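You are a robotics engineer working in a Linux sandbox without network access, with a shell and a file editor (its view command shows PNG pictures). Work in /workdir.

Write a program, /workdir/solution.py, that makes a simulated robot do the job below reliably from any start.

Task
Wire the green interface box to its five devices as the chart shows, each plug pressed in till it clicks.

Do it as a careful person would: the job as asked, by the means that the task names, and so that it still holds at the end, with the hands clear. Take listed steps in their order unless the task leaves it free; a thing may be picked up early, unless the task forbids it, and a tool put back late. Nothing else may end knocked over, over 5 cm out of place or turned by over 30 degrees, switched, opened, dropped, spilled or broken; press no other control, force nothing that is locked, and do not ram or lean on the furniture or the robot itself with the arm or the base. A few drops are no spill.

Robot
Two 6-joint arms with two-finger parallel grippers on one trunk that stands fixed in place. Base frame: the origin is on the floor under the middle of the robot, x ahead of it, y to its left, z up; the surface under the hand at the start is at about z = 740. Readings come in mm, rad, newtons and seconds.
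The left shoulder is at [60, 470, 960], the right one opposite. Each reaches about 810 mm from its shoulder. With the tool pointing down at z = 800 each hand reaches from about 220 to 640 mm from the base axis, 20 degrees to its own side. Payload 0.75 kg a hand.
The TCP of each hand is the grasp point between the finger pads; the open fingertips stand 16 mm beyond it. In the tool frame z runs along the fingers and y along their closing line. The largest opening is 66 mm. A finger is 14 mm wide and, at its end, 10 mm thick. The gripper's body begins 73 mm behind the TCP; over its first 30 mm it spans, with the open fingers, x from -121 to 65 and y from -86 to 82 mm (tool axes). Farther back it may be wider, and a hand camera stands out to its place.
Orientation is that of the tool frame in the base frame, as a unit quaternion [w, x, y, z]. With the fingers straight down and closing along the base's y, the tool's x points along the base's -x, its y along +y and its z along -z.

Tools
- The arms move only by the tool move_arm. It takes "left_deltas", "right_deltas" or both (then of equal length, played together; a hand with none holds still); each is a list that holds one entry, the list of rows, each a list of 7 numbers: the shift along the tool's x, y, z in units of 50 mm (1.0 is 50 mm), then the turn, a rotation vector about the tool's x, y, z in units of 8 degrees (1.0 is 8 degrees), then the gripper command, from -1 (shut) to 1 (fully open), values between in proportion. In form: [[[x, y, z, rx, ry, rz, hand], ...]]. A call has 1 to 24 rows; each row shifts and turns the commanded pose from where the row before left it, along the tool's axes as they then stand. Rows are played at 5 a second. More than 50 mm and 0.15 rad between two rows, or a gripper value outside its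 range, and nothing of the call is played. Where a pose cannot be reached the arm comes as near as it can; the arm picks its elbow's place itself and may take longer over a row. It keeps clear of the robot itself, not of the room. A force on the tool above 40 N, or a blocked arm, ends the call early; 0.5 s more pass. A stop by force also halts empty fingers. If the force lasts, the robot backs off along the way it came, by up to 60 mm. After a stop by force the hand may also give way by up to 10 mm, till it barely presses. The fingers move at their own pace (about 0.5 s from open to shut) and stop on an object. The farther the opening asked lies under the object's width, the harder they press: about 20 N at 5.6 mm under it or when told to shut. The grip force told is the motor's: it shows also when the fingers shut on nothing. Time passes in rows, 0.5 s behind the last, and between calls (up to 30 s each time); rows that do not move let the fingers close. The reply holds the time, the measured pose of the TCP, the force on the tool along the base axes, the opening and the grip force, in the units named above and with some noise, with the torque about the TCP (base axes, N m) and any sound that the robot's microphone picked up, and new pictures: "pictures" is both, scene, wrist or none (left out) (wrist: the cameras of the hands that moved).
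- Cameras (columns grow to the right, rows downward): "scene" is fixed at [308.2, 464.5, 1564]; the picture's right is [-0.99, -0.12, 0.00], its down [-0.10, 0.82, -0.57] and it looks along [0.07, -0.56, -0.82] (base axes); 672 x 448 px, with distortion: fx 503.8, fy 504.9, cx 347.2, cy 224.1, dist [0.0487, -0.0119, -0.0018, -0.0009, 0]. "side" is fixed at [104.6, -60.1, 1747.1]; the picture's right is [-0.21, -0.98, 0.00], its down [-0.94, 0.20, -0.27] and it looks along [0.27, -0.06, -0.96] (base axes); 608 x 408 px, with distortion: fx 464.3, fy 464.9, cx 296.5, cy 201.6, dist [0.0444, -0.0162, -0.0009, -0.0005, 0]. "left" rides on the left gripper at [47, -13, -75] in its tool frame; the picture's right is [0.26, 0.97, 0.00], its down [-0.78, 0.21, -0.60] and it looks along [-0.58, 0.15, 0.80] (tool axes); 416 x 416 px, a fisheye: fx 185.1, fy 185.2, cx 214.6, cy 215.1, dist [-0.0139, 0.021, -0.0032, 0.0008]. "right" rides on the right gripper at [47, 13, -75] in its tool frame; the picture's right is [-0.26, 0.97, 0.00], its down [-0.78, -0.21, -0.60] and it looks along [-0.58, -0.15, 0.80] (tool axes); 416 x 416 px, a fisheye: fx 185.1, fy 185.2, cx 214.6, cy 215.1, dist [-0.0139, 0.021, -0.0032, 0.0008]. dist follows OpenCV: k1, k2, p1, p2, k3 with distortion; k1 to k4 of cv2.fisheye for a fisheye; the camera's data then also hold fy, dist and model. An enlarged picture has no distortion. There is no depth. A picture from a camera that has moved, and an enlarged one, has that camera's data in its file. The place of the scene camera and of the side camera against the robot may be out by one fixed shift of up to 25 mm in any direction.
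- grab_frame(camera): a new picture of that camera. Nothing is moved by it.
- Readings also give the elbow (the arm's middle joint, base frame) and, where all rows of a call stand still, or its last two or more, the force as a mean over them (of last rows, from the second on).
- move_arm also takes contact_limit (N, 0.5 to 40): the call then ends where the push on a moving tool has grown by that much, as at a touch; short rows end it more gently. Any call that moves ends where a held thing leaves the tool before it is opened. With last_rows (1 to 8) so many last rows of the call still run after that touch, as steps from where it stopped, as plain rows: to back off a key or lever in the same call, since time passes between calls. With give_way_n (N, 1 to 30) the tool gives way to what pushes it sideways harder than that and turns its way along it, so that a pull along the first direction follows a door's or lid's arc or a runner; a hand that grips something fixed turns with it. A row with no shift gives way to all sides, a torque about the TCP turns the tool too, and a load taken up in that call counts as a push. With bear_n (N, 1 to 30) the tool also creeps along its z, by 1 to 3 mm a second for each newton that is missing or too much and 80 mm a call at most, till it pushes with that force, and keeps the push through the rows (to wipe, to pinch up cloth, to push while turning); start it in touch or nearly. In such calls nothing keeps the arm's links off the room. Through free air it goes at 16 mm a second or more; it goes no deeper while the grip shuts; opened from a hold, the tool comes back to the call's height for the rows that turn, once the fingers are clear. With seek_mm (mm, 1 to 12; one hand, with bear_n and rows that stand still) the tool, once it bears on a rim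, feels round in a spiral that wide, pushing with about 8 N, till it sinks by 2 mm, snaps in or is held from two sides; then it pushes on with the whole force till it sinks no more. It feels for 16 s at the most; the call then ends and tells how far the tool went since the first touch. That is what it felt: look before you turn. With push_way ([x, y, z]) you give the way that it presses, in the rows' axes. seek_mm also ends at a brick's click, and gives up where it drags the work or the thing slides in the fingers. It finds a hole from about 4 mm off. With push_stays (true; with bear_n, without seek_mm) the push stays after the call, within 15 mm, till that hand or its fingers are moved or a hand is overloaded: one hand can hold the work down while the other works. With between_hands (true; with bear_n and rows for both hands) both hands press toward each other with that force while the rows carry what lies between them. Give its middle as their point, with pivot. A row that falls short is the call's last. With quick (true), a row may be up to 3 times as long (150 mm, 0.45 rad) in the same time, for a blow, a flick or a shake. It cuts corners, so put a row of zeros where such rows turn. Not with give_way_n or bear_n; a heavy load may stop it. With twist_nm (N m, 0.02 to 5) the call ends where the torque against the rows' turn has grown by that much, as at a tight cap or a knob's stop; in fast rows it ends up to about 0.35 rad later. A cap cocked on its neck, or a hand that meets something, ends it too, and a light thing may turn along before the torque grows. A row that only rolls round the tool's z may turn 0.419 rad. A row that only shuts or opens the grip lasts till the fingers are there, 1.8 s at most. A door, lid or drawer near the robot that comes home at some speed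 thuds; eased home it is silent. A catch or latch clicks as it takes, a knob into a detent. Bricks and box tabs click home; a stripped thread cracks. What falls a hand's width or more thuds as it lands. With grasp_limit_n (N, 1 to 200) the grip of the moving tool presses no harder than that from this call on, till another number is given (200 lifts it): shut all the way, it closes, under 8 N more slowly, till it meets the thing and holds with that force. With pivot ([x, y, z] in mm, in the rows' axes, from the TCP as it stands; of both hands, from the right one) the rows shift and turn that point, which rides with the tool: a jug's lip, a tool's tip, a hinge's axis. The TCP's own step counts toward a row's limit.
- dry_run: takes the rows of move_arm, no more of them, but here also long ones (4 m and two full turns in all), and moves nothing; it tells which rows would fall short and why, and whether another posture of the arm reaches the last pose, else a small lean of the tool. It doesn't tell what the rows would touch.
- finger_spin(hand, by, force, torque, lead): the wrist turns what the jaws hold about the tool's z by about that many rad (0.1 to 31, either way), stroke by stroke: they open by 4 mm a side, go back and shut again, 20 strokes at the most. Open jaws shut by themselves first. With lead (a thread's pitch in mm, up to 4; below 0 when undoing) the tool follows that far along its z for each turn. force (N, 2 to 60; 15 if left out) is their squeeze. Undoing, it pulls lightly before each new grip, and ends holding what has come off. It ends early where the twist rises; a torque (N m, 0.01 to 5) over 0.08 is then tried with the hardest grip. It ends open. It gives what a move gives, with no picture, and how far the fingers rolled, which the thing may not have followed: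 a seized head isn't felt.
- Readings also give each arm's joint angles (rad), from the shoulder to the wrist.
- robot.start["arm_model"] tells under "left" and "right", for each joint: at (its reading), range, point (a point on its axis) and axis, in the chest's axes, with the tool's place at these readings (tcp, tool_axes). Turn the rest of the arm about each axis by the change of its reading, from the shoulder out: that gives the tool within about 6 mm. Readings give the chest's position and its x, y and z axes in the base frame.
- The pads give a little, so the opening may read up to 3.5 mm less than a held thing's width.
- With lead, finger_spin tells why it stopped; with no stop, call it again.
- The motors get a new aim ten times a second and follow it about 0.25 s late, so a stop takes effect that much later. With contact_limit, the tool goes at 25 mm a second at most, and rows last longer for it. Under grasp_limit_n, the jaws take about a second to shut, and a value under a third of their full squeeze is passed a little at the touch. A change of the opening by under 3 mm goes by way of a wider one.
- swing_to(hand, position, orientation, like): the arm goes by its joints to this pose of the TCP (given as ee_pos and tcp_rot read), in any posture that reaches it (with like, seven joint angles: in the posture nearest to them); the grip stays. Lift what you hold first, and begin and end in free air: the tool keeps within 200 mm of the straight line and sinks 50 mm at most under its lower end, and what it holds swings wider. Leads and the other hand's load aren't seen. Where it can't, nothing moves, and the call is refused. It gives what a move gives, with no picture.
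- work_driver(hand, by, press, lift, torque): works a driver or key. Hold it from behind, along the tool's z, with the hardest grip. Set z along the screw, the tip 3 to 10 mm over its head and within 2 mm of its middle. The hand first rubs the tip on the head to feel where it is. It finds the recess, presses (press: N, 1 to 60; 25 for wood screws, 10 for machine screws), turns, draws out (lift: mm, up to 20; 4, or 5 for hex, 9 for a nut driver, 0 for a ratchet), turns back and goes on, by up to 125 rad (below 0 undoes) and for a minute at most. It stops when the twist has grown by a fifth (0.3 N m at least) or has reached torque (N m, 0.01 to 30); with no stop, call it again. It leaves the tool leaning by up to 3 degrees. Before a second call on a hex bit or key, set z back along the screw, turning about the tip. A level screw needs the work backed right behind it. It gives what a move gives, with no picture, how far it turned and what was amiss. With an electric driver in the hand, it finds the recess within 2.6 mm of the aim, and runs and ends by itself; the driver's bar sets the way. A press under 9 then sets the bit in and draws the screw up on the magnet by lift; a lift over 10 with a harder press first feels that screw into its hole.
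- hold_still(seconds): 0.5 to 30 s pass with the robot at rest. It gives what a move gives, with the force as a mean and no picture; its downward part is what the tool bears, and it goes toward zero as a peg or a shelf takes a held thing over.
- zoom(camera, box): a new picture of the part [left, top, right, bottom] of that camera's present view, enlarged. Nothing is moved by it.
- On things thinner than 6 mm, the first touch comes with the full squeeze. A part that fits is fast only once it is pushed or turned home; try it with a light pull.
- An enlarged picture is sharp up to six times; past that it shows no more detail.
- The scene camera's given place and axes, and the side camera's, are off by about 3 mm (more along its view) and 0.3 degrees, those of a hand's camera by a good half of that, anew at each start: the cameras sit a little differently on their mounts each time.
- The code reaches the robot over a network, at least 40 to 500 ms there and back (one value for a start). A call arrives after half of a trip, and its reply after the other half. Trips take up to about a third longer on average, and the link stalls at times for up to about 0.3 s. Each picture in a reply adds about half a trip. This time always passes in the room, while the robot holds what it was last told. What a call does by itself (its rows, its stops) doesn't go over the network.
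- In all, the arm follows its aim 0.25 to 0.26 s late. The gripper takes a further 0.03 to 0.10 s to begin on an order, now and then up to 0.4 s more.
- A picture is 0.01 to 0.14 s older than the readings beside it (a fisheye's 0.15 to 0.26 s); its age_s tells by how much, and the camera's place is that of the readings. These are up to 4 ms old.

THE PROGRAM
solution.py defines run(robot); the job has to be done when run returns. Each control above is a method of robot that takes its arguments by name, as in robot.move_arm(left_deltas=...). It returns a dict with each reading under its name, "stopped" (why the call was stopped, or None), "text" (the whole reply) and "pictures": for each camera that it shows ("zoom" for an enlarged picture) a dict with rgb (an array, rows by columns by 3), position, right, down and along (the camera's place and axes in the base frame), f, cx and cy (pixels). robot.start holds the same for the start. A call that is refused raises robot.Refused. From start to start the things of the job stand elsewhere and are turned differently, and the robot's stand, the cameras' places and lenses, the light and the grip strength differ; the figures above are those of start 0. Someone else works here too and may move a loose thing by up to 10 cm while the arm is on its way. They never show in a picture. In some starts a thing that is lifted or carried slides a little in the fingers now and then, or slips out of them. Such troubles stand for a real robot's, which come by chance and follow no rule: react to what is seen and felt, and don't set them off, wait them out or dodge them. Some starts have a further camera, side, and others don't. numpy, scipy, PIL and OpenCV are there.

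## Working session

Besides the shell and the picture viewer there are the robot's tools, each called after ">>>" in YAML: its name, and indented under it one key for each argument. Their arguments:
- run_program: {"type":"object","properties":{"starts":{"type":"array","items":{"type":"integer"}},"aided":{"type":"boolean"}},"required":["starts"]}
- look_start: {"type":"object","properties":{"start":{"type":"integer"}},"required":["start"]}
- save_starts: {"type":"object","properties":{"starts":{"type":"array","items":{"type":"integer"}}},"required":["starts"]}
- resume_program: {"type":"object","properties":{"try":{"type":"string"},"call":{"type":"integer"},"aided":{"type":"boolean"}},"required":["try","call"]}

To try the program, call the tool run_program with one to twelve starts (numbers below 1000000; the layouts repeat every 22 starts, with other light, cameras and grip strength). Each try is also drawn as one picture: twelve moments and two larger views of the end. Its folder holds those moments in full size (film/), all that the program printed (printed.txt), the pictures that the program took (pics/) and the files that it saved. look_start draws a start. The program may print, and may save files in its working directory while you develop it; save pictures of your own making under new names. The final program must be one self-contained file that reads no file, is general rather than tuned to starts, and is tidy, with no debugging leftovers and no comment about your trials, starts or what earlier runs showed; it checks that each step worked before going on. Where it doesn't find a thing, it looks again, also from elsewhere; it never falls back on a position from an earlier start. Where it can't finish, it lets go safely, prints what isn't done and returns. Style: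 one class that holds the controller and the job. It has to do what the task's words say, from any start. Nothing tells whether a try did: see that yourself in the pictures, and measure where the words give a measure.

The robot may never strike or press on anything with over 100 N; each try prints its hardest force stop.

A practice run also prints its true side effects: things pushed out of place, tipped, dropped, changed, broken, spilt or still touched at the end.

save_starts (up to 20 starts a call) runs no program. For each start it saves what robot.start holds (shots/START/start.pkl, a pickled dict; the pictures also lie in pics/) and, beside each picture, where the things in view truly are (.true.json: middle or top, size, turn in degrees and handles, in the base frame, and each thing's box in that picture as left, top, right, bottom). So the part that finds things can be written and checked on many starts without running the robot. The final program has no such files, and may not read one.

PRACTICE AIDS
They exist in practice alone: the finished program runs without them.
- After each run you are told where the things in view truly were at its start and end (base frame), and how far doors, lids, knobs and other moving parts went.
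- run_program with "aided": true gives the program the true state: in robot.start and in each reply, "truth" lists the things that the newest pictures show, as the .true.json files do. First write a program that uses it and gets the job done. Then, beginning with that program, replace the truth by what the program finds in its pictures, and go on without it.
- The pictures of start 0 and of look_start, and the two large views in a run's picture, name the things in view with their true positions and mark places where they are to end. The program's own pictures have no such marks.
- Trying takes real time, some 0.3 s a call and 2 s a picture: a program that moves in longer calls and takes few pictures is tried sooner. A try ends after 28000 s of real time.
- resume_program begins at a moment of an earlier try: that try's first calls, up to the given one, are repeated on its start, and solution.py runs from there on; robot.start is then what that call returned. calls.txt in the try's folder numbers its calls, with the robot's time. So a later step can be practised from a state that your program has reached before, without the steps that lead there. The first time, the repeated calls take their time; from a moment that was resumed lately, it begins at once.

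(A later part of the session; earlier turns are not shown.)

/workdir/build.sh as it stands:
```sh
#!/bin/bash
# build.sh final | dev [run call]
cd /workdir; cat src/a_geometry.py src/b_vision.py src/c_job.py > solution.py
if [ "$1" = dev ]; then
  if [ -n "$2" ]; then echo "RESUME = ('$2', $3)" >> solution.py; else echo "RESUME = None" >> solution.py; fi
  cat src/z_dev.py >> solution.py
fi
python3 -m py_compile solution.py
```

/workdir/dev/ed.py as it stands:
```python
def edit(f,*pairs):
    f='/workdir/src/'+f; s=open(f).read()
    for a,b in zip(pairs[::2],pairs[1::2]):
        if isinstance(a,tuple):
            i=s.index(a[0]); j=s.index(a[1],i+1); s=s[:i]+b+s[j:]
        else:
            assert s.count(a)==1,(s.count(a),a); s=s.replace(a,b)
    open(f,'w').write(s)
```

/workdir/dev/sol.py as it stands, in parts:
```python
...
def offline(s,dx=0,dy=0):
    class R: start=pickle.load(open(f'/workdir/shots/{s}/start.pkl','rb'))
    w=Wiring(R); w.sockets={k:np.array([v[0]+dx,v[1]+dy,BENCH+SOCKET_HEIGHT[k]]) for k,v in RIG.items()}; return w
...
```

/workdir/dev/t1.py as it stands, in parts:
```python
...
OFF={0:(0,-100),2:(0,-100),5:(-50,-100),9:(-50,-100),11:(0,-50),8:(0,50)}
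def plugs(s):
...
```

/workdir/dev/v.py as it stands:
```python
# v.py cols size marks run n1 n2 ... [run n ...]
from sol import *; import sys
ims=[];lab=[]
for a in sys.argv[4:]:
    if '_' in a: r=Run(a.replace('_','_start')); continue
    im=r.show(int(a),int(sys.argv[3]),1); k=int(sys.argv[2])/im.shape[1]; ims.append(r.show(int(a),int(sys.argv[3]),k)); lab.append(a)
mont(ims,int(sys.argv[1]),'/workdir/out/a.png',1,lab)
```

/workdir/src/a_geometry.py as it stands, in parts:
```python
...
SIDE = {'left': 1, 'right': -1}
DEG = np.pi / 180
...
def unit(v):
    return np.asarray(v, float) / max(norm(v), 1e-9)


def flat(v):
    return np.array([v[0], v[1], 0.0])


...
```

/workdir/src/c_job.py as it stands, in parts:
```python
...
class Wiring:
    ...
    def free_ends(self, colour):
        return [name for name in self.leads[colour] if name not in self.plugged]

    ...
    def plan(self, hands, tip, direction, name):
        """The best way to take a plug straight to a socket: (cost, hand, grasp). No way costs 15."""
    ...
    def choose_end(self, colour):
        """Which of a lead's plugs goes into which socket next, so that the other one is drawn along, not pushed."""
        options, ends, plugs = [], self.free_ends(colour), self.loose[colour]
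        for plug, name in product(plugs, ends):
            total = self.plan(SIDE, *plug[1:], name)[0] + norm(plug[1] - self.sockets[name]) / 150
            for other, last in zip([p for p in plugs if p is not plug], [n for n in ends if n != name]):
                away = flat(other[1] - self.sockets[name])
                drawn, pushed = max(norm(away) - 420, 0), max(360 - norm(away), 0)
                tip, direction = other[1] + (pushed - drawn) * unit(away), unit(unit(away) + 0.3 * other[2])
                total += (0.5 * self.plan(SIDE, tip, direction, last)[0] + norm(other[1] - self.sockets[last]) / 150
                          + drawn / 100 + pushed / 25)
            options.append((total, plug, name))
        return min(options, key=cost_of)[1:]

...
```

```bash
            self.play({hand: [self.command(hand) + travel.T @ force / STIFFNESS]})
            if self.sounds & CLICKS:
                break
            if step in (2, 4):
                point, normal = self.gauge(colour, point, normal)
                offset, height = self.tip_offset(point, normal)
                if height < -1.2:
                    trial = offset
                elif step == 4 or height > 0.2:
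                    break
        point, normal = self.gauge(colour, point, normal)
        offset = place(self.tool(), self.held[0]) - point
        seated = bool(self.sounds & CLICKS) and offset @ normal < -7 and norm(across(offset, normal)) < 4
        if seated:
            self.bias[hand].append(0.8 * across(offset, normal))
        self.relax()
        return seated

    # ------------------------------------------------------------ the job

    def connect(self, colour):
        """Take a lead's free plugs, both at once where that can be done, and put them into their sockets."""
        self.search(colour)
        tasks = self.plan_both(colour) or self.plan_one(colour)
        for hand, plug, grasp, name in tasks:
            self.pick(hand, colour, plug, grasp)
            self.loose[colour] = [other for other in self.loose[colour] if other is not plug]
            if name is None:
                self.setbacks[colour] += 1
                self.lay_down(colour, in_place=False)
                return
        targets = {hand: name for hand, _, _, name in tasks}
        for hand, yaw in self.bring(targets).items():
            try:
                self.insert(hand, colour, targets[hand], yaw)
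            except RuntimeError:
                self.setbacks[colour] += 1
                self.withdraw()

    def withdraw(self):
        """Get the working hand away from a socket."""
        self.relax()
        if self.hand in self.holds and self.gripping():
            self.shift(max(BENCH + 140 - self.tool()[2, 3], 0) * UP, pace=10)
        else:
            self.let_go()

    def free_hand(self, hand, colour):
        """Lay down what a hand still holds, and park it."""
        for attempt in range(3):
            self.hand = hand
            with suppress(RuntimeError):
                self.relax()
                if hand in self.holds and self.gripping() and attempt < 2:
                    self.lay_down(colour, in_place=True)
                else:
                    self.let_go()
                return

    def next_lead(self):
        """A lead that is half plugged, else the one nearest the sockets; one that gives trouble waits."""
        def rank(colour):
            places = [tip[0] for _, tip, _ in self.loose[colour]]
            return -(self.setbacks[colour] // 2), -len(self.free_ends(colour)), np.mean(places or 0)

        return max((colour for colour in self.leads if self.free_ends(colour) and self.setbacks[colour] < 10),
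                   key=rank, default=None)

    def check_plugs(self):
        for names in (['gas valve', 'wire sensor', 'flow switch'], PORTS, ['crash sensor', 'warning lamp']):
            middle = np.mean([self.sockets[name] for name in names], 0)
            self.stand_over(middle[0] - 190, middle[1], 330)
            for name in names:
                point = self.sockets[name]
                picture = self.zoom(point + 15 * UP, 45)
                if name in self.plugged:
                    tip, axis, _ = fit_plug(picture, self.plugged[name], point - 10 * UP, -UP, (5, 8, 1.5, 1.5),
                                            lambda points: points[:, 2] > point[2] + 0.5)
                    fit_ring(picture, tip - 8 * axis, -axis, (2, 2, 1, 1),
                             lambda points: ~behind_plug(points, picture['position'], tip, axis))

    def prepare(self):
        self.survey()
        self.read_chart()
        self.setbacks = dict.fromkeys(self.leads, 0)

    def wire(self):
        while colour := self.next_lead():
            try:
                self.connect(colour)
            except RuntimeError:
                self.setbacks[colour] += 1
            for hand in sorted(set(SIDE) - self.parked, key=lambda hand: hand in self.holds):
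                self.free_hand(hand, colour)
        self.check_plugs()
        for hand in SIDE:
            self.park(hand)


def run(robot):
    job = Wiring(robot)
    job.prepare()
    job.wire()
E
cd dev; python3 - <<'E'
from ed import edit
edit('a_geometry.py','import cv2\n','from contextlib import suppress\nfrom itertools import product\nfrom operator import itemgetter\n\nimport cv2\n',
"DEG = np.pi / 180\n","DEG = np.pi / 180\ncost_of = itemgetter(0)\n",
"HAND_OUTLINE = np.array( ","STAND_FRONT = 173.0                                         # the arms keep their hands ahead of this x\nHAND_OUTLINE = np.array( ",
"GRIP_AT = 33.0\n","GRIP_AT = 33.0\nTILTS_TO_PLUG, TILTS_TO_MOVE = (27, 21), (27, 18, 9, 0, -9)     # degrees that the fingers slant toward the tip\nCLICKS = {'snap', 'click'}\n")
edit('z_dev.py',("class Dev(Wiring):","def run(robot):"),'''class Dev(Wiring):
    def call(self, control, **k):
        _N[0] += 1; r = super().call(control, **k)
        for p in r.get('pictures', {}).values(): p['n'] = _N[1]; _N[1] += 1
        hs = [k['hand']] if 'hand' in k else [h for h in SIDE if h + '_deltas' in k]
        extra = [l for l in r['text'].split('\\n') if not (l.split(':')[0] in r and l.startswith(('left', 'right', 'chest', 'clock'))) and not l.startswith('stops so far')]
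        for h in hs:
            say(control[:4], h[0], 'p', forward(h, self.joints(h))[:3, 3], 'F', np.round(r[h + '_contact_force']).astype(int).tolist(), 'w', r[h + '_gripper_width'], *extra)
            _LOG.append(('move', _N[0], h, {a: b for a, b in r.items() if a.startswith(h) or a == 'clock'}, self.aim[h].copy()))
        if 'pop' in r['text']: say('NOTE pop')
        if 'thud' in r['text']: say('NOTE thud')
        return r
    def steer(self, goal, pace=15.0, touching=False):
        hand = self.hand; q = self.joints(hand); t = posture_near(hand, goal, q); way = self.way[hand].copy()
        super().steer(goal, pace, touching); q1 = self.joints(hand); tip = self.held[0] if hand in self.holds else np.zeros(3)
        miss = place(self.tool(), tip) - place(goal, tip)
        _LOG.append(('steer', _N[0], hand, q, t, q1, self.command(hand), touching, way, miss)); say('      miss', miss)
    def gauge(self, colour, *a):
        r = super().gauge(colour, *a); ac, hh = self.tip_offset(*r); ax = self.tool()[:3, :3] @ self.held[1]
        say('      GAUGE across', ac[:2], f'h {hh:.1f} tilt', (np.cross(ax, -r[1]) / DEG)[:2], 'held', self.held[0], f'{np.arctan2(self.held[1][2], self.held[1][0])/DEG:.1f}'); return r
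    def calibrate(self, p):
        r = super().calibrate(p); say('ZERO', self.zero['left'] / DEG, self.zero['right'] / DEG); return r
    def save(self):
        _pk.dump({k: v for k, v in self.__dict__.items() if k != 'robot'}, open(f'state_{_N[0]}.pkl', 'wb')); _pk.dump(_LOG, open('log.pkl', 'wb'))
    def connect(self, colour):
        self.save(); say('CONNECT', colour, f"t={self.state['clock']:.0f}")
        try: return super().connect(colour)
        except RuntimeError as e: say('SETBACK', e); raise
    def check_plugs(self, *a):
        self.save(); say('CONNECT check'); return super().check_plugs(*a)
    def pick(self, hand, colour, plug, grasp):
        say('PICK', hand, colour, plug[1][:2], f'{np.arctan2(plug[2][1], plug[2][0])/DEG:.0f}', 'cost %.1f' % grasp[0], grasp[2]); super().pick(hand, colour, plug, grasp)
        say('PICKED', self.held[0], f'{np.arctan2(self.held[1][2], self.held[1][0])/DEG:.1f}', 'w', self.state[hand + '_gripper_width'])
    def measure_lying(self, colour, tip, direction, spread):
        if spread[0] == 2 and self.misses[-1] is not getattr(self, 'said', None):
            self.said = self.misses[-1]; say('STYLE', 't%.0fl%.0fs%.0f' % tuple(np.array(self.misses[-1][2]) / DEG))
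        return super().measure_lying(colour, tip, direction, spread)
    def press(self, *a):
        r = super().press(*a); say('PRESSED', r); return r
    def lay_down(self, *a, **k):
        say('LAY', self.hand, *a, k)
        try: super().lay_down(*a, **k)
        except RuntimeError as e: say('NOTE', e); raise
    def insert(self, hand, colour, name, yaw):
        say('INSERT', hand, f'{yaw/DEG:.0f}', name)
        try: super().insert(hand, colour, name, yaw)
        except RuntimeError as e: say('SETBACK', e); raise
        say('SEATED', name, 'bias', self.bias[self.hand][-1:])
''')
E
cat > s.py <<'E'
import sys,glob,re
for d in sorted(sum((glob.glob(f'/workdir/runs/{a}*') for a in sys.argv[1:]),[])):
    print('==',d.split('/')[-1]); line=''; g=None; pre=None
    for l in open(d+'/dev.txt'):
        t=re.sub(r' +',' ',l.strip()).split(' ',2)
        if len(t)<2: continue
        k=t[1]; rest=t[2] if len(t)>2 else ''
        if k=='CONNECT':
            if line: print(line)
            line=f'{t[0]} {rest.split()[0]}'
        elif k=='PICK':
            m=re.match(r'(\w+) \w+ \[(.*?)\] (\S+) cost',rest); line+=f' {m[1][0]}({",".join(str(round(float(v))) for v in m[2].split())},{m[3]})'
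        elif k=='STYLE': line+=rest.replace('t27','').replace('l0','').replace('s0','')
        elif k=='PICKED':
            m=re.match(r'\[(.*?)\] (\S+) w (\S+)',rest); v=[round(float(x)) for x in m[1].split()]; line+=f' h{v[0]},{v[2]},{round(float(m[2]))}'+(f' w{m[3]}' if not 13.0<float(m[3])<14.4 else '')
        elif k=='INSERT': n=rest.split(' ',2)[2]; line+=' >'+(n[0]+n[-1] if n[0]=='p' else n.split()[0])
        elif k=='PRESSED': line+='+' if rest=='True' else 'x'
        elif k=='SETBACK': line+=' !'+rest.replace('the ','').replace('plug ','')[:60]
        elif k=='LAY': line+=' LAY'
        elif k in('CRASH','NOTE'): line+=' '+k+' '+(rest[:80] if k=='NOTE' else '')
    print(line)
E
cd ..; ./build.sh dev; cd dev; cat > t1.py <<'E'
from sol import *
# offline check of the plans on all layouts, from the true plug places
OFF={0:(0,-100),2:(0,-100),5:(-50,-100),9:(-50,-100),11:(0,-50),8:(0,50)}
def plugs(s):
    T={}
    for f in glob.glob(f'/workdir/shots/{s}/pics/*.true.json'):
        for t in json.load(open(f))['things']: T[(t['name'],tuple(t.get('centre',[0])))]=t
    out={}
    for (n,p),t in T.items():
        if n.endswith(' plug'):
            c=n.split()[0]; ld=[v for k,v in T.items() if k[0]==c+' lead'][0]
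            e=min(ld['corners'],key=lambda e:norm(np.subtract(e,p))); d=unit(flat(np.subtract(p,e)))
            out.setdefault(c,[]).append((1,np.array(p)+26.5*d,d))
    return out,[t for (n,p),t in T.items() if 'gas' in n or 'flow' in n or 'crash' in n]
if __name__=='__main__':
  for s in range(22):
    w=offline(s,*OFF.get(s,(0,0))); w.loose,dev=plugs(s); w.front=260
    w.leads={'red': ('port 1', 'crash sensor'), 'yellow': ('port 2', 'gas valve'),'blue': ('port 3', 'wire sensor'), 'black': ('port 4', 'warning lamp'),'green': ('port 5', 'flow switch')}
    w.setbacks=dict.fromkeys(w.leads,0); line=f'{s} '; t0=time.time()
    while c:=w.next_lead():
        T=w.plan_both(c) or w.plan_one(c)
        line+=f' {c[:3]}:'+'/'.join(h[0]+('t%.0fl%.0fs%.0f'%tuple(np.array(g[1])/DEG)).replace('t27','').replace('l0','').replace('s0','')+('' if len(T)==2 else '>'+str(n)) for h,p,g,n in T)
        for n in w.leads[c]: w.plugged[n]=c
    print(line,f'{time.time()-t0:.1f}s')
E
python3 t1.py
```

```text
0  blu:lt21l-8/r red:l/r yel:l/r gre:l/r bla:r>port 4 1.2s
1  blu:rl8/l red:rl8/l yel:l/r bla:l/r gre:r/l 0.6s
2  blu:lt21l-8/r yel:lt21l-8s-34/r red:l/r bla:r>port 4 gre:r/l 1.2s
3  blu:lt21/r red:l/r yel:l/r bla:l/r gre:rl-8/l 0.6s
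4  blu:lt21/r red:l/r yel:lt21/r bla:l/r gre:ll8/r 0.6s
5  blu:lt21/r yel:lt21l-8s-17/r red:rl8s17/l bla:r>warning lamp gre:ll8s50/rl-8s-34 1.1s
6  blu:lt21/r red:l/r yel:l/r bla:l/r gre:r/l 0.6s
7  blu:ll-8/r red:l/r bla:l/r yel:l/r gre:r/l 0.6s
8  blu:lt21/r yel:l/r red:l/r bla:l/r gre:r/l 0.6s
9  blu:lt21/r red:lt21l-8s-17/r yel:l/r bla:r>warning lamp gre:ll8s50/rl-8s-34 1.1s
10  blu:lt21/r red:rl8/l bla:l/r yel:l/r gre:l/r 0.6s
11  blu:lt21/r red:l/r yel:l/r bla:r>warning lamp gre:ll8/r 1.1s
12  blu:lt21/r red:l/rt21 yel:l/r bla:l/r gre:l/r 0.6s
13  blu:lt21/r red:l/r yel:l/r bla:l/r gre:r/l 0.6s
14  red:rl8/l yel:l/r blu:rl8/l bla:l/r gre:r/l 0.6s
15  blu:lt21/r red:l/r yel:l/r gre:lt21/r bla:l/r 0.6s
16  blu:rl8/l red:l/r yel:l/r bla:l/r gre:l/r 0.6s
17  blu:lt21/r red:rl8/l yel:lt21/r bla:l/r gre:r/l 0.6s
18  blu:lt21/rt21 red:l/r bla:l/r yel:l/r gre:l/r 0.6s
19  blu:rl8/l red:rt21l8s17/ll-8 yel:l/r bla:l/r gre:r/l 0.6s
20  blu:lt21/r red:r/l yel:l/r bla:l/r gre:r/l 0.6s
21  red:l/r blu:lt21/r yel:l/r bla:l/r gre:l/r 0.6s
```

```bash
cd /workdir/dev; cat > t2.py <<'E'
from t1 import *
for s in (0,2,5,9,11):
    w=offline(s,*OFF.get(s,(0,0))); w.loose,dev=plugs(s); w.front=260
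    w.leads={'red': ('port 1', 'crash sensor'), 'yellow': ('port 2', 'gas valve'),'blue': ('port 3', 'wire sensor'), 'black': ('port 4', 'warning lamp'),'green': ('port 5', 'flow switch')}
    for c in ('red','yellow','blue'):
        for n in w.leads[c]: w.plugged[n]=c
    self=w; ends=w.free_ends('black'); pl=w.loose['black']
    for plug, name in product(pl, ends):
        a=self.plan(SIDE, *plug[1:], name)
        for other, last in zip([p for p in pl if p is not plug], [n for n in ends if n != name]):
            away = flat(other[1] - self.sockets[name])
            drawn, pushed = max(norm(away) - 420, 0), max(360 - norm(away), 0)
            tip, direction = other[1] + (pushed - drawn) * unit(away), unit(unit(away) + 0.3 * other[2])
            b=self.plan(SIDE, tip, direction, last)
            print(s,plug[1][:2],name,'%.1f'%a[0],a[1],'away %.0f'%norm(away),tip[:2],'%.0f'%(np.arctan2(direction[1],direction[0])/DEG),'%.1f'%b[0],b[1],np.array(b[2][1])/DEG if b[1] else '')
E
python3 t2.py
```

```text
0 [333.1 133.4] port 4 2.0 right away 373 [ 289.8 -437.4] -126 3.4 right [27.  0.  0.]
0 [333.1 133.4] warning lamp 3.1 right away 243 [ 173.6 -426.6] -169 2.7 right [27.  0.  0.]
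0 [ 289.8 -437.4] port 4 2.4 right away 379 [333.1 133.4] 117 3.9 right [27. -8.  0.]
0 [ 289.8 -437.4] warning lamp 3.5 right away 626 [398.5 -61.8] 103 2.4 right [21.  0.  0.]
2 [326.  175.5] port 4 2.7 right away 312 [ 301.5 -430.6] -125 3.4 right [27.  0.  0.]
2 [326.  175.5] warning lamp 3.7 right away 207 [ 189.4 -349.6] 180 2.1 right [27.  0.  0.]
2 [ 335.  -396.5] port 4 2.4 right away 417 [326.  175.5] 116 5.0 right [ 27.  -8. -17.]
2 [ 335.  -396.5] warning lamp 3.5 right away 668 [402.5 -60.5] 104 2.4 right [21.  0.  0.]
5 [381.2 273.4] port 4 15.0 None away 250 [ 181.7 -334.4] -141 5.4 right [ 27.   0. -17.]
5 [381.2 273.4] warning lamp 15.0 None away 267 [ 209.6 -224.7] 155 2.0 right [27.  0.  0.]
5 [ 279.9 -285.5] port 4 2.4 right away 464 [392.8 231. ] 101 15.0 None 
5 [ 279.9 -285.5] warning lamp 4.2 right away 740 [424.8 -43.9] 95 9.2 right [ 27.  -8. -50.]
9 [296.9 225.5] port 4 15.0 None away 239 [ 245.9 -425. ] -129 3.9 right [27.  0.  0.]
9 [296.9 225.5] warning lamp 15.0 None away 191 [ 200.7 -235.4] 159 2.0 right [27.  0.  0.]
9 [ 332.6 -340.7] port 4 2.4 right away 450 [310.7 198.9] 112 15.0 None 
9 [ 332.6 -340.7] warning lamp 4.1 right away 710 [372.5 -54.5] 102 2.5 right [21.  0.  0.]
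11 [324.1 269.5] port 4 15.0 None away 307 [ 260.  -331.8] -133 3.1 right [27.  0.  0.]
11 [324.1 269.5] warning lamp 15.0 None away 254 [ 206.7 -255.9] 172 2.0 right [27.  0.  0.]
11 [ 302.9 -301.5] port 4 2.3 right away 456 [342.1 238.6] 113 15.0 None 
11 [ 302.9 -301.5] warning lamp 3.4 right away 711 [409.1  -8.4] 103 2.4 right [21.  0.  0.]
```

```bash
cd /workdir/dev; python3 - <<'E'
from ed import edit
edit('c_job.py',"drawn, pushed = max(norm(away) - 420, 0), max(360 - norm(away), 0)","drawn, pushed = max(norm(away) - 440, 0), max(440 - norm(away), 0)","+ pushed / 25","+ pushed / 20")
E
python3 t1.py | grep '>' ; cd ..; ./build.sh dev; nproc
```

```text
0  blu:lt21l-8/r red:l/r yel:l/r gre:l/r bla:r>warning lamp 1.5s
2  blu:lt21l-8/r yel:lt21l-8s-34/r red:l/r bla:r>warning lamp gre:r/l 1.4s
5  blu:lt21/r yel:lt21l-8s-17/r red:rl8s17/l bla:r>warning lamp gre:ll8s50/rl-8s-34 1.2s
9  blu:lt21/r red:lt21l-8s-17/r yel:l/r bla:r>warning lamp gre:ll8s50/rl-8s-34 1.6s
11  blu:lt21/r red:l/r yel:l/r bla:r>warning lamp gre:ll8/r 1.3s
2
```

>>> run_program:
  starts: [22,27,29,36,40,43]

```text
start 22: the program ran to its end; ended at 1330 s after 884 calls; force stops 3, the hardest at 40 N; side effects: none; picture: runs/019_start22/film.png
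truly, at the start (base frame, mm): yellow lead middle [369.0, -136.0, 743.0]; yellow plug middle [369.0, 124.0, 747.0], turned 180.0 degrees; yellow plug middle [369.0, -396.0, 747.0], turned 1.0 degrees; blue lead middle [447.0, -140.0, 743.0]; blue plug middle [447.0, 120.0, 747.0], turned 2.0 degrees; blue plug middle [447.0, -400.0, 747.0], turned 2.0 degrees; green lead middle [346.0, -37.0, 743.0]; green plug middle [345.0, 223.0, 747.0], turned 180.0 degrees; green plug middle [347.0, -296.0, 747.0], turned 9.0 degrees; red lead middle [405.0, -50.0, 743.0]; red plug middle [423.0, 208.0, 747.0], turned 169.0 degrees; red plug middle [386.0, -309.0, 747.0], turned -4.0 degrees; black lead middle [310.0, -152.0, 743.0]; black plug middle [331.0, 107.0, 747.0], turned 176.0 degrees; black plug middle [292.0, -411.0, 747.0], turned -4.0 degrees; wiring chart middle [751.0, -99.0, 873.0], turned -100.0 degrees
truly, at the end (base frame, mm): yellow lead middle [550.0, 76.0, 927.0]; yellow plug middle [543.0, 242.0, 819.0], turned -2.0 degrees; yellow plug middle [553.0, -86.0, 814.0], turned -166.0 degrees; blue lead middle [559.0, 15.0, 928.0]; blue plug middle [543.0, 155.0, 804.0], turned -1.0 degrees; blue plug middle [553.0, -130.0, 814.0], turned -172.0 degrees; green lead middle [554.0, -75.0, 930.0]; green plug middle [543.0, 68.0, 809.0], turned 1.0 degrees; green plug middle [554.0, -218.0, 814.0], turned 167.0 degrees; red lead middle [558.0, -200.0, 924.0]; red plug middle [554.0, -42.0, 814.0], turned -22.0 degrees; red plug middle [544.0, -355.0, 806.0], turned 164.0 degrees; black lead middle [474.0, -308.0, 795.0]; black plug middle [553.0, -174.0, 814.0], turned -50.0 degrees; black plug middle [291.0, -428.0, 747.0], turned -59.0 degrees; thumb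 nut middle [359.0, 515.0, 749.0], turned -90.0 degrees
9 plugged; setbacks 10 real 2534s

start 27: the program ran to its end; ended at 1638 s after 1090 calls; force stops 4, the hardest at 53 N; side effects: none; picture: runs/019_start27/film.png
truly, at the start (base frame, mm): yellow lead middle [331.0, -224.0, 744.0]; yellow plug middle [308.0, 34.0, 747.0], turned -175.0 degrees; yellow plug middle [359.0, -482.0, 747.0], turned 6.0 degrees; blue lead middle [394.0, -152.0, 743.0]; blue plug middle [393.0, 108.0, 747.0], turned -179.0 degrees; blue plug middle [393.0, -412.0, 747.0], turned 0.0 degrees; green lead middle [223.0, -223.0, 743.0]; green plug middle [211.0, 36.0, 747.0], turned -178.0 degrees; green plug middle [235.0, -482.0, 747.0], turned 4.0 degrees; red lead middle [391.0, -57.0, 745.0]; red plug middle [314.0, 184.0, 747.0], turned 20.0 degrees; red plug middle [370.0, -300.0, 747.0], turned 152.0 degrees; black lead middle [325.0, -6.0, 746.0]; black plug middle [379.0, 247.0, 747.0], turned 175.0 degrees; black plug middle [281.0, -259.0, 747.0], turned -1.0 degrees; wiring chart middle [739.0, -70.0, 873.0], turned -97.0 degrees
truly, at the end (base frame, mm): yellow lead middle [480.0, -273.0, 807.0]; yellow plug middle [504.0, -86.0, 814.0], turned -19.0 degrees; yellow plug middle [410.0, -502.0, 747.0], turned 162.0 degrees; blue lead middle [516.0, 16.0, 926.0]; blue plug middle [494.0, 155.0, 804.0], turned 19.0 degrees; blue plug middle [504.0, -130.0, 814.0], turned 167.0 degrees; green lead middle [224.0, -223.0, 744.0]; green plug middle [211.0, 36.0, 748.0], turned 176.0 degrees; green plug middle [239.0, -483.0, 748.0], turned 1.0 degrees; red lead middle [525.0, -219.0, 834.0]; red plug middle [504.0, -43.0, 814.0],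 turned -7.0 degrees; red plug middle [494.0, -355.0, 805.0], turned 150.0 degrees; black lead middle [550.0, -307.0, 815.0]; black plug middle [466.0, -94.0, 803.0], turned -150.0 degrees; black plug middle [485.0, -465.0, 791.0], turned -175.0 degrees; thumb nut middle [309.0, 515.0, 749.0], turned -90.0 degrees
6 plugged; setbacks 30 real 2631s

start 29: the program ran to its end; ended at 1149 s after 899 calls; force stops 4, the hardest at 40 N; side effects: none; picture: runs/019_start29/film.png
truly, at the start (base frame, mm): yellow lead middle [354.0, 60.0, 743.0]; yellow plug middle [332.0, 318.0, 747.0], turned 165.0 degrees; yellow plug middle [381.0, -199.0, 747.0], turned 4.0 degrees; blue lead middle [439.0, -99.0, 743.0]; blue plug middle [450.0, 160.0, 747.0], turned -2.0 degrees; blue plug middle [418.0, -357.0, 747.0], turned -10.0 degrees; green lead middle [270.0, 5.0, 743.0]; green plug middle [272.0, 265.0, 747.0], turned 179.0 degrees; green plug middle [269.0, -254.0, 747.0], turned 1.0 degrees; red lead middle [402.0, -55.0, 744.0]; red plug middle [366.0, 199.0, 747.0], turned -158.0 degrees; red plug middle [379.0, -312.0, 747.0], turned -12.0 degrees; black lead middle [372.0, 84.0, 745.0]; black plug middle [404.0, 340.0, 747.0], turned 180.0 degrees; black plug middle [322.0, -170.0, 747.0], turned -9.0 degrees
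truly, at the end (base frame, mm): yellow lead middle [578.0, 184.0, 901.0]; yellow plug middle [543.0, 342.0, 819.0], turned 10.0 degrees; yellow plug middle [553.0, 14.0, 814.0], turned -179.0 degrees; blue lead middle [581.0, 121.0, 921.0]; blue plug middle [544.0, 255.0, 805.0], turned 11.0 degrees; blue plug middle [555.0, -30.0, 814.0], turned -178.0 degrees; green lead middle [568.0, 27.0, 928.0]; green plug middle [543.0, 168.0, 809.0], turned 8.0 degrees; green plug middle [554.0, -118.0, 814.0], turned 173.0 degrees; red lead middle [558.0, -120.0, 832.0]; red plug middle [554.0, 59.0, 814.0], turned 72.0 degrees; red plug middle [543.0, -255.0, 805.0], turned 66.0 degrees; black lead middle [579.0, -210.0, 909.0]; black plug middle [553.0, -74.0, 817.0], turned 50.0 degrees; black plug middle [535.0, -365.0, 792.0], turned 171.0 degrees; thumb nut middle [359.0, 615.0, 749.0], turned -90.0 degrees
9 plugged; setbacks 10 real 2388s

start 36: the program ran to its end; ended at 1654 s after 1193 calls; force stops 5, the hardest at 40 N; side effects: none; picture: runs/019_start36/film.png
truly, at the start (base frame, mm): yellow lead middle [365.0, 24.0, 743.0]; yellow plug middle [367.0, 284.0, 747.0], turned 179.0 degrees; yellow plug middle [365.0, -236.0, 747.0], turned 2.0 degrees; blue lead middle [419.0, -39.0, 748.0]; blue plug middle [296.0, 175.0, 753.0], turned 48.0 degrees; blue plug middle [444.0, -292.0, 747.0], turned 177.0 degrees; green lead middle [282.0, -6.0, 744.0]; green plug middle [293.0, 252.0, 747.0], turned 179.0 degrees; green plug middle [301.0, -262.0, 747.0], turned 15.0 degrees; red lead middle [433.0, 107.0, 743.0]; red plug middle [445.0, 365.0, 747.0], turned 180.0 degrees; red plug middle [423.0, -151.0, 747.0], turned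 5.0 degrees; black lead middle [325.0, 82.0, 744.0]; black plug middle [312.0, 340.0, 747.0], turned -180.0 degrees; black plug middle [320.0, -176.0, 747.0], turned -6.0 degrees
truly, at the end (base frame, mm): yellow lead middle [592.0, 235.0, 907.0]; yellow plug middle [544.0, 392.0, 820.0], turned 22.0 degrees; yellow plug middle [553.0, 63.0, 815.0], turned -147.0 degrees; blue lead middle [590.0, 122.0, 887.0]; blue plug middle [544.0, 304.0, 804.0], turned 53.0 degrees; blue plug middle [553.0, 19.0, 815.0], turned -170.0 degrees; green lead middle [549.0, 74.0, 931.0]; green plug middle [543.0, 218.0, 809.0], turned -7.0 degrees; green plug middle [553.0, -69.0, 814.0], turned -160.0 degrees; red lead middle [595.0, -26.0, 883.0]; red plug middle [554.0, 108.0, 814.0], turned 11.0 degrees; red plug middle [544.0, -204.0, 805.0], turned 164.0 degrees; black lead middle [550.0, -174.0, 922.0]; black plug middle [554.0, -24.0, 814.0], turned -15.0 degrees; black plug middle [535.0, -315.0, 792.0], turned 155.0 degrees; red scrap tray middle [344.0, -590.0, 754.0], turned -90.0 degrees
8 plugged; setbacks 21 real 2334s

start 40: the program ran to its end; ended at 570 s after 504 calls; force stops 0; side effects: none; picture: runs/019_start40/film.png
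truly, at the start (base frame, mm): yellow lead middle [372.0, -112.0, 743.0]; yellow plug middle [378.0, 148.0, 747.0], turned 180.0 degrees; yellow plug middle [369.0, -372.0, 747.0], turned 1.0 degrees; blue lead middle [454.0, 16.0, 743.0]; blue plug middle [455.0, 276.0, 747.0], turned 1.0 degrees; blue plug middle [453.0, -243.0, 747.0], turned 1.0 degrees; green lead middle [291.0, -64.0, 743.0]; green plug middle [290.0, 196.0, 747.0], turned 180.0 degrees; green plug middle [292.0, -323.0, 747.0], turned 2.0 degrees; red lead middle [406.0, 16.0, 744.0]; red plug middle [397.0, 275.0, 753.0], turned 138.0 degrees; red plug middle [420.0, -243.0, 747.0], turned 3.0 degrees; black lead middle [366.0, 91.0, 743.0]; black plug middle [410.0, 346.0, 748.0], turned 158.0 degrees; black plug middle [336.0, -167.0, 747.0], turned -9.0 degrees
truly, at the end (base frame, mm): yellow lead middle [548.0, 223.0, 928.0]; yellow plug middle [543.0, 391.0, 819.0], turned 9.0 degrees; yellow plug middle [554.0, 63.0, 814.0], turned -153.0 degrees; blue lead middle [561.0, 164.0, 928.0]; blue plug middle [544.0, 305.0, 804.0], turned 11.0 degrees; blue plug middle [555.0, 19.0, 814.0], turned -162.0 degrees; green lead middle [546.0, 75.0, 931.0]; green plug middle [544.0, 218.0, 809.0], turned 2.0 degrees; green plug middle [554.0, -68.0, 814.0], turned -177.0 degrees; red lead middle [561.0, -50.0, 922.0]; red plug middle [553.0, 108.0, 814.0], turned -18.0 degrees; red plug middle [544.0, -205.0, 805.0], turned 172.0 degrees; black lead middle [556.0, -175.0, 921.0]; black plug middle [553.0, -24.0, 814.0], turned -34.0 degrees; black plug middle [536.0, -315.0, 791.0], turned 175.0 degrees; red scrap tray middle [344.0, -590.0, 754.0], turned -90.0 degrees
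10 plugged; setbacks 1 real 1221s

start 43: the program ran to its end; ended at 1145 s after 941 calls; force stops 0; side effects: none; picture: runs/019_start43/film.png
truly, at the start (base frame, mm): yellow lead middle [388.0, -90.0, 744.0]; yellow plug middle [403.0, 168.0, 747.0], turned 173.0 degrees; yellow plug middle [385.0, -350.0, 747.0], turned 0.0 degrees; blue lead middle [427.0, -133.0, 746.0]; blue plug middle [385.0, 122.0, 748.0], turned 12.0 degrees; blue plug middle [439.0, -392.0, 747.0], turned -177.0 degrees; green lead middle [291.0, 64.0, 743.0]; green plug middle [300.0, 323.0, 747.0], turned 178.0 degrees; green plug middle [282.0, -196.0, 747.0], turned 0.0 degrees; red lead middle [415.0, 44.0, 743.0]; red plug middle [436.0, 303.0, 747.0], turned 174.0 degrees; red plug middle [395.0, -214.0, 747.0], turned -4.0 degrees; black lead middle [361.0, 17.0, 743.0]; black plug middle [389.0, 275.0, 747.0], turned 174.0 degrees; black plug middle [341.0, -243.0, 747.0], turned -5.0 degrees
truly, at the end (base frame, mm): yellow lead middle [585.0, 161.0, 908.0]; yellow plug middle [543.0, 342.0, 819.0], turned 11.0 degrees; yellow plug middle [554.0, 14.0, 814.0], turned 96.0 degrees; blue lead middle [541.0, 96.0, 923.0]; blue plug middle [543.0, 255.0, 804.0], turned -68.0 degrees; blue plug middle [554.0, -30.0, 814.0], turned -91.0 degrees; green lead middle [549.0, 26.0, 931.0]; green plug middle [544.0, 168.0, 809.0], turned 7.0 degrees; green plug middle [554.0, -118.0, 814.0], turned -174.0 degrees; red lead middle [535.0, -92.0, 834.0]; red plug middle [553.0, 59.0, 814.0], turned -4.0 degrees; red plug middle [543.0, -255.0, 805.0], turned -171.0 degrees; black lead middle [552.0, -225.0, 922.0]; black plug middle [553.0, -74.0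, 814.0], turned -32.0 degrees; black plug middle [534.0, -365.0, 791.0], turned 171.0 degrees; thumb nut middle [359.0, 615.0, 749.0], turned -90.0 degrees
10 plugged; setbacks 11 real 2249s
```

```bash
cd /workdir/dev; python3 s.py 019 | cut -c1-230
```

```text
== 019_start22
21 blue l(444,140,90)t21l-8 h31,21,22 r(442,-424,-90) h28,23,27 >wire+ >p3+
121 red l(421,229,90) h29,24,28 r(375,-335,-98) h28,26,28 >p1x+ >crash+
234 yellow l(368,145,90) h30,26,28 r(364,-422,-90) h27,22,28 >gas+ >p2+
330 green l(344,242,90) h29,22,28 r(340,-323,-90) h28,22,27 >flow+ >p5+
422 black r(286,-435,-90) h30,22,27 >warning !warning lamp is not seen clearly LAY
460 black r(389,-384,-75) h28,22,28 >warning !warning lamp is not seen clearly LAY
497 black r(250,-292,135) h30,22,26 >warning !warning lamp is not seen clearly LAY NOTE the arm was stopped in row 5 (right hand): the force on the tool passed its limi LAY NOTE the arm was stopped in row 6 (right hand): the force
538 black r(418,-43,112)s-17 h31,24,28 >p4+
611 black !no hand can take black plug
645 black r(216,-407,180) h29,22,27 >warning !warning lamp is not seen clearly LAY
684 black r(258,-414,172) h28,20,26 >warning !warning lamp is not seen clearly LAY NOTE the arm was stopped in row 1 (right hand): the force on the tool passed its limi
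722 black r(243,-428,172) h28,22,27 >warning !warning lamp is not seen clearly LAY
762 black r(261,-425,180) h30,23,27 >warning !warning lamp is not seen clearly LAY
797 black r(265,-434,-158) h28,23,28 >warning !warning lamp is not seen clearly LAY
833 black r(258,-436,-165) h29,23,28 >warning !warning lamp is not seen clearly LAY
869 check
== 019_start27
21 blue l(391,134,90)t21 h31,25,22 r(391,-438,-90) h31,32,28 >wire+ >p3+
122 yellow l(303,60,98)t21l-8s-17 !something bars way to yellow plug
143 yellow l(303,62,98)t21s-34 !something bars way to yellow plug
164 red r(370,-344,-98)t21 h32,28,22 l(314,219,105) h28,31,28 >crash+ >p1+
263 black r(268,-281,-158)s17 !something bars way to black plug
291 black r(268,-281,-158)t21s17 !something bars way to black plug
312 green l(210,64,90)l8s50 !something bars way to green plug
336 green l(210,64,90)l8s50 !something bars way to green plug
356 black r(268,-281,-158)l8s17 !something bars way to black plug
377 black r(268,-280,-158)t9 h32,20,11 LAY
404 yellow l(306,62,98)t21l-8s-17 !something bars way to yellow plug
425 yellow r(304,62,98) !arm was stopped in row 1 (right hand): force on tool passed 
446 green l(210,64,90)l8s50 !something bars way to green plug
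465 green r(238,-512,-83)l-8s-34 !something bars way to green plug
486 black r(331,-369,-128)s17 h30,30,34 >warningxx+
573 black !no hand can take black plug
585 black !no hand can take black plug
592 yellow r(304,59,98)t21 h28,27,22 >p2xxxxx NOTE popx !yellow does not go into port 2 LAY
800 yellow r(271,-32,128) h28,32,29 >p2+
847 yellow r(402,-531,-105)t0 !something bars way to yellow plug
864 green r(238,-510,-83)s-50 !arm was stopped in row 3 (right hand): force on tool passed 
885 green r(238,-512,-90)t21l-8s-34 !arm was stopped in row 4 (right hand): force on tool passed 
906 black !no hand can take black plug
913 black !no hand can take black plug
920 yellow r(398,-529,-112)t-9 !something bars way to yellow plug
938 yellow r(398,-529,-112)t9 !something bars way to yellow plug
955 green r(210,64,90)l8s50 !something bars way to green plug
975 green r(210,64,90)l8s50 !something bars way to green plug
995 black !no hand can take black plug
1002 black !no hand can take black plug
1009 yellow r(402,-531,-105)t0l8 !arm was stopped in row 1 (right hand): force on tool passed 
1028 yellow r(402,-529,-105)t18s-17 !something bars way to yellow plug
1045 green r(210,64,90)l8s50 !something bars way to green plug
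1065 green !no hand can take green plug
1075 check
== 019_start29
21 blue l(469,183,82)t21 h31,23,22 r(426,-390,-98) h31,28,28 >wire+ >p3+
118 black r(333,-198,-98) h31,27,28 >warning+
171 black r(417,86,105)l-8 h32,33,29 >p4xxxxxx !black does not go into port 4 LAY
316 black r(342,-34,135) !something bars way to black plug
333 red l(343,29,112)t21l-8s-50 h30,24,22 r(385,-412,-142)t21 h30,25,24 >p1+ >crash+
428 yellow l(348,352,90) h27,25,28 r(398,-221,-83) h32,28,28 NOTE thud >gas+ >p2+
525 green r(278,-283,-90)l-8 h31,30,29 l(288,289,90) h28,26,28 >p5+ >flow+
619 black r(472,74,90)l-8s-17 h27,29,31 >p4xx !arm was stopped in row 5 (right hand): force on tool passed  !arm was stopped in row 5 (right hand): force on tool passed  LAY NOTE the arm was stopped in row 4 (right hand): the forc
715 black !no hand can take black plug
749 black !no hand can take black plug
776 black !no hand can take black plug
803 black !no hand can take black plug
830 black !no hand can take black plug
857 black !no hand can take black plug
884 check
== 019_start36
21 red r(436,-175,-90)t21 h29,25,22 l(456,399,90) h28,25,28 >crash+ >p1+
115 yellow l(379,315,90) h30,25,28 r(380,-260,-90) h29,29,28 >gas+ >p2x !arm was stopped in row 5 (right hand): force on tool passed  !arm was stopped in row 3 (right hand): force on tool passed  LAY NOTE there is no place to lay 
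210 blue l(374,154,135)t21s-17 h32,22,22 r(446,-331,-112)s17 h30,29,27 >wire+ >p3x !arm was stopped in row 5 (right hand): force on tool passed  !arm was stopped in row 4 (right hand): force on tool passed  LAY NOTE there is no pl
308 black l(317,368,105) h30,26,29 r(333,-202,-98) h27,29,30 >p4+ >warning+
400 green l(306,283,90) h30,26,28 r(323,-290,-83) !arm was stopped in row 1 (right hand): force on tool passed  LAY
442 green r(325,-286,-90)t21 h30,25,21 l(304,286,90) h28,25,28 >p5+ >flow+
538 yellow !no yellow is in sight
578 yellow !no yellow is in sight
618 blue !no blue is in sight
658 blue !no blue is in sight
698 yellow !no yellow is in sight
738 yellow !no yellow is in sight
778 blue !no blue is in sight
818 blue !no blue is in sight
858 yellow !no yellow is in sight
898 yellow !no yellow is in sight
938 blue !no blue is in sight
978 blue !no blue is in sight
1018 yellow !no yellow is in sight
1058 yellow !no yellow is in sight
1098 blue !no blue is in sight
1138 blue !no blue is in sight
1178 check
== 019_start40
21 blue l(486,297,90) h30,25,28 r(480,-278,-90) h28,24,27 >wire+ >p3+
113 red l(426,298,90) h31,18,21 r(445,-273,-90) h28,24,27 >p1+ >crash+
208 black l(449,374,82) h30,25,28 r(356,-194,-105) h29,24,28 >p4+ >warning+ !swing_to was refused: it found no way there; nothing moved
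304 yellow l(409,171,90) h28,24,27 r(396,-409,-90) h29,22,25 >gas+ >p2+
397 green l(316,212,90) h29,25,28 r(316,-352,-90) h28,24,28 >flow+ >p5+
489 check
== 019_start43
21 red l(463,321,82) h29,25,28 r(405,-241,-98) !something bars way to red plug LAY
63 red r(403,-235,-98)t21 !something bars way to red plug
84 yellow l(427,186,90) h30,30,28 >gas+
152 yellow l(411,-107,-120)l8 h26,27,33 >p2+
220 blue l(441,122,180) !left hand cannot take blue plug
233 blue l(440,123,180) !left hand cannot take blue plug
247 black l(412,292,82) h28,25,28 r(351,-269,-98) h29,27,29 >p4x+ >warningx+
385 green l(320,343,90) h28,24,28 r(296,-219,-90) h29,26,28 >flow+ >p5x+
510 red r(412,-230,-98)l8 h30,29,29 l(463,332,82) h28,26,29 >crash+ >p1+
607 blue l(420,137,180) !left hand cannot take blue plug
621 blue l(418,138,180)t9s-17 h34,16,11 LAY
648 blue l(292,311,142) h28,25,28 >wire+
717 blue l(458,-30,-128) !blue is no longer where it was seen
748 blue l(451,-29,-150)t-9l8s17 !blue is not seen clearly
780 blue l(450,-30,-150) !blue is not seen clearly
809 blue l(450,-30,-150) !left hand cannot take blue plug
838 blue l(450,-30,-150)t18l8s34 h24,44,53 LAY
881 blue r(342,-5,172)s-34 h32,28,28 >p3+
926 check
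```

```bash
cd /workdir; show(){ awk -v a=$2 -v b=$3 '$1>=a && $1<=b' runs/$1/dev.txt | grep -v -E 'miss' | cut -c1-${4:-150}; }; show 019_start36 186 210; show 019_start36 288 300
```

```text
186     fit_plug #67 q0.78 at [564.9  68.3 812. ] d[-0.1  0.   0.1] turn 0.2 pitch -89
186     fit_ring #67 q0.62 at [565.1  67.  798.9] d[-0.4 -0.5 -0.7] n[-1.5 -0. ]
186       GAUGE across [0.6 2.4] h 14.2 tilt [-0.3 -0.2] held [29.1 -2.2 28.9] 27.3
187 move r p [552.2  64.  843.6] F [-1, 0, 3] w 13.5
188     fit_plug #68 q0.84 at [563.8  66.2 803.3] d[-0.  -0.  -0.1] turn 0.3 pitch -89
188     fit_ring #68 q0.54 at [565.1  67.1 799.1] d[-0.   0.   0.3] n[-2.2  0.1]
188       GAUGE across [-0.5  0.5] h 5.4 tilt [ 0.1 -1. ] held [29.1 -2.2 29. ] 27.1
189 move r p [553.3  64.4 838.2] F [-8, -10, 6] w 13.5
190 move r p [553.5  64.3 837.7] F [-3, -3, 4] w 13.5
191 move r p [553.2  63.9 837.1] F [0, -2, 5] w 13.5
192 move r p [553.   63.6 837. ] F [7, 9, 4] w 13.5
193     fit_plug #69 q0.75 at [564.4  66.8 797.1] d[-0.4  0.2 -0. ] turn 0.4 pitch -89
193     fit_ring #69 q0.76 at [562.9  66.4 800.1] d[-2.2 -0.7  1. ] n[-0.8  0.3]
193       GAUGE across [1.9 1.4] h -2.2 tilt [-1.  -0.9] held [29.3 -1.8 28.8] 26.9
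194 move r p [553.   63.3 835.7] F [4, 5, 6] w 13.5
195 move r p [552.2  62.8 833.3] F [2, 0, 9] w 13.6
196     fit_plug #70 q0.74 at [565.3  66.7 793.5] d[2.1 0.9 0. ] turn 2.5 pitch -87
196     fit_ring #70 q0.65 at [563.4  66.1 800. ] d[ 0.5 -0.3 -0.1] n[-0.8  0.2]
196       GAUGE across [2.2 1.8] h -5.9 tilt [-2.2  0.8] held [28.2 -1.8 30.8] 29.4
197 move r p [552.   62.9 831.8] F [2, 2, 12] w 13.6
198 move r p [552.5  63.1 828.5] F [3, 4, 13] w 13.6 heard: snap
199     fit_plug #71 q0.76 at [566.3  67.2 788.6] d[0.9 0.3 0. ] turn 0.7 pitch -87
199     fit_ring #71 q0.69 at [563.5  66.2 799.9] d[ 0.1  0.1 -0.2] n[-0.6  0.2]
199       GAUGE across [3.3 2.2] h -10.5 tilt [-2.3  1.9] held [27.8 -1.9 31.6] 30.1
200 move r p [552.1  63.6 828.2] F [-1, 1, -2] w 13.6
200 PRESSED False
201 move r p [549.   62.1 829.2] F [2, 2, 1] w 13.6 stopped in row 5 (right hand): the force on the tool passed its limit at 40 N (the readings are fr
201 SETBACK the arm was stopped in row 5 (right hand): the force on the tool passed its limit at 40 N (the readings are from after the stop); the comm
202 move r p [548.8  62.1 829. ] F [12, 15, -12] w 13.6
203 move r p [548.5  61.6 829.3] F [4, 5, -2] w 13.6 stopped in row 3 (right hand): the force on the tool passed its limit at 40 N (the readings are f
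203 SETBACK the arm was stopped in row 3 (right hand): the force on the tool passed its limit at 40 N (the readings are from after the stop); the comm
204 move r p [548.3  61.7 828.8] F [4, 4, -8] w 13.6
204 LAY right yellow {'in_place': True}
204 NOTE there is no place to lay the yellow plug
205 move r p [548.2  61.5 828.8] F [7, 8, -9] w 13.6
205 LAY right yellow {'in_place': True}
205 NOTE there is no place to lay the yellow plug
206 move r p [548.3  61.5 828.8] F [8, 7, -9] w 13.6
207 move r p [550.1  61.3 833.7] F [3, 2, -4] w 27.6
208 move r p [526.2  54.1 864.4] F [10, 12, -7] w 27.6
209 move r p [462.   25.3 934.2] F [6, 9, -4] w 27.6
210 swin r p [ 322.2 -438.2  992.9] F [7, 2, 1] w 27.6
210 CONNECT blue t=299
288 move r p [552.4  20.3 839.9] F [-3, -7, 12] w 13.6
289 move r p [552.3  20.4 839.8] F [-3, -6, 13] w 13.7
290     fit_plug #98 q0.74 at [564.3  21.1 798.7] d[-0.4 -0.1 -0.1] turn 1.2 pitch -89
290     fit_ring #98 q0.69 at [562.8  22.6 799.7] d[-0.9 -0.5 -0. ] n[-0.3  0.6]
290       GAUGE across [ 1.8 -0.6] h -0.1 tilt [-0.1  0. ] held [31.  -2.1 28.5] 25.6
291 move r p [551.8  21.  834.6] F [7, 5, 9] w 13.7
292 move r p [551.7  20.7 833.9] F [6, 3, 10] w 13.7
293     fit_plug #99 q0.76 at [565.5  22.7 792.4] d[ 3.   1.1 -0.1] turn 2.7 pitch -88
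293     fit_ring #99 q0.68 at [562.7  22.2 799.6] d[-0.1 -0.4 -0.1] n[-0.6  0.5]
293       GAUGE across [3.5 1.4] h -6.2 tilt [-1.8  1.4] held [29.7 -1.9 31.4] 28.3
294 move r p [551.6  20.7 833.5] F [6, 5, 14] w 13.7
295 move r p [551.6  20.9 832.8] F [2, -1, 16] w 13.7
296 move r p [550.9  20.8 829.3] F [4, 6, 19] w 13.7 heard: snap
297     fit_plug #100 q0.82 at [566.6  23.1 788.3] d[1.8 0.4 0.3] turn 2.8 pitch -85
297     fit_ring #100 q0.74 at [563.3  22.3 799.4] d[ 0.6  0.2 -0.2] n[-0.5  0.3]
297       GAUGE across [3.8 1.8] h -10.4 tilt [-2.2  3.9] held [28.6 -1.9 32.9] 31.1
298 move r p [550.9  21.5 829.4] F [-2, -3, -1] w 13.7
298 PRESSED False
299 move r p [548.5  20.2 830.1] F [-1, -3, -2] w 13.6 stopped in row 5 (right hand): the force on the tool passed its limit at 40 N (the readings are
299 SETBACK the arm was stopped in row 5 (right hand): the force on the tool passed its limit at 40 N (the readings are from after the stop); the comm
300 move r p [548.4  20.5 830.1] F [0, -3, -7] w 13.6
```

```bash
cd /workdir; show(){ awk -v a=$2 -v b=$3 '$1>=a && $1<=b' runs/$1/dev.txt | grep -v -E 'miss' | cut -c1-${4:-150}; }; show 019_start22 440 452
```

```text
440 move r p [ 291.3 -402.2  798.2] F [5, 4, -6] w 13.5
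441     fit_plug #153 q0.72 at [ 288.7 -439.3  791.8] d[2.6 1.4 2.8] turn 0.6 pitch -0
441 PICKED [30.  -2.4 21.5] 27.0 w 13.5
442 move r p [ 330.4 -395.   878.5] F [2, 1, 4] w 13.5
443 move r p [ 400.  -417.5  894.8] F [4, 4, -4] w 13.5
444 move r p [ 457.8 -437.7  875.1] F [-5, -1, 3] w 13.5
445 move r p [ 482.  -452.4  858. ] F [-6, 0, 4] w 13.5
445 INSERT right -24 warning lamp
446     find_socket_again #154 
447     fit_ring #155 q0.21 at [ 521.  -467.1  789. ] d[ 3.3  1.4 12. ] n[-0.7 -1.6]
447 SETBACK warning lamp is not seen clearly
448 move r p [ 482.5 -452.3  857.2] F [2, 1, -4] w 13.5
449 move r p [ 483.7 -450.8  882.9] F [1, 2, -7] w 13.5
450 move r p [ 484.2 -450.8  884.2] F [2, 1, 2] w 13.5
450 LAY right black {'in_place': True}
451 move r p [ 416.  -417.9  916. ] F [-4, -5, 0] w 13.5
452 move r p [ 379.9 -369.4  891.1] F [-5, -6, 1] w 13.5
```

```bash
cd /workdir; grep -E 'find_sockets|ZERO' runs/019_start22/dev.txt | cut -c1-220; cd dev; python3 v.py 3 500 1 019_22 154 155 4 5 6 7
```

```text
18     find_sockets #0 p140(536,-36) p237(534,-78) p335(531,-120) p432(529,-162) p528(527,-204) wr37(535,158) ge28(539,244) fh42(530,72)
18     find_sockets #1 ge42(528,245) wr40(525,159) fh38(523,74)
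18     find_sockets #2 ge31(524,233)
18     find_sockets #3 wr30(529,145) fh36(526,61)
18     find_sockets #4 p145(567,-38) p248(571,-84) p347(576,-130) p447(580,-178) p542(585,-225) wr41(538,156) cr34(587,-377) fh46(545,71)
18     find_sockets #5 p141(535,-52) p243(540,-93) p346(544,-134) p447(549,-178) p549(553,-221) cr47(557,-362) wp37(559,-479)
18     find_sockets #6 cr41(547,-353)
18     find_sockets #7 p139(565,-32) p239(569,-77) p340(573,-124) p440(577,-169) p537(582,-216)
18 ZERO [ 1.6  1.3 -0.9 -2.7 -0.5  4.5] [-0.7  0.6 -1.3  3.   2.5  2.9]
18     find_sockets #7 p138(546,-49) p238(545,-94) p340(545,-137) p439(545,-181) p538(545,-225)
18     find_sockets #6 cr40(520,-357)
18     find_sockets #5 p141(546,-51) p242(545,-94) p345(544,-137) p446(543,-181) p549(542,-225) cr46(530,-359) wp35(518,-469)
18     find_sockets #4 p146(546,-49) p247(545,-92) p347(545,-136) p446(544,-179) p543(543,-223) wr41(539,145) cr33(530,-359) ge28(541,229) fh45(538,60)
18     find_sockets #3 wr31(538,146) fh36(537,60)
18     find_sockets #2 ge31(535,237)
18     find_sockets #1 ge42(538,235) wr40(538,149) fh38(537,63)
18     find_sockets #0 p141(546,-50) p238(546,-93) p335(545,-137) p432(545,-181) p529(545,-225) wr37(537,144) ge28(538,230) fh42(536,59)
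```

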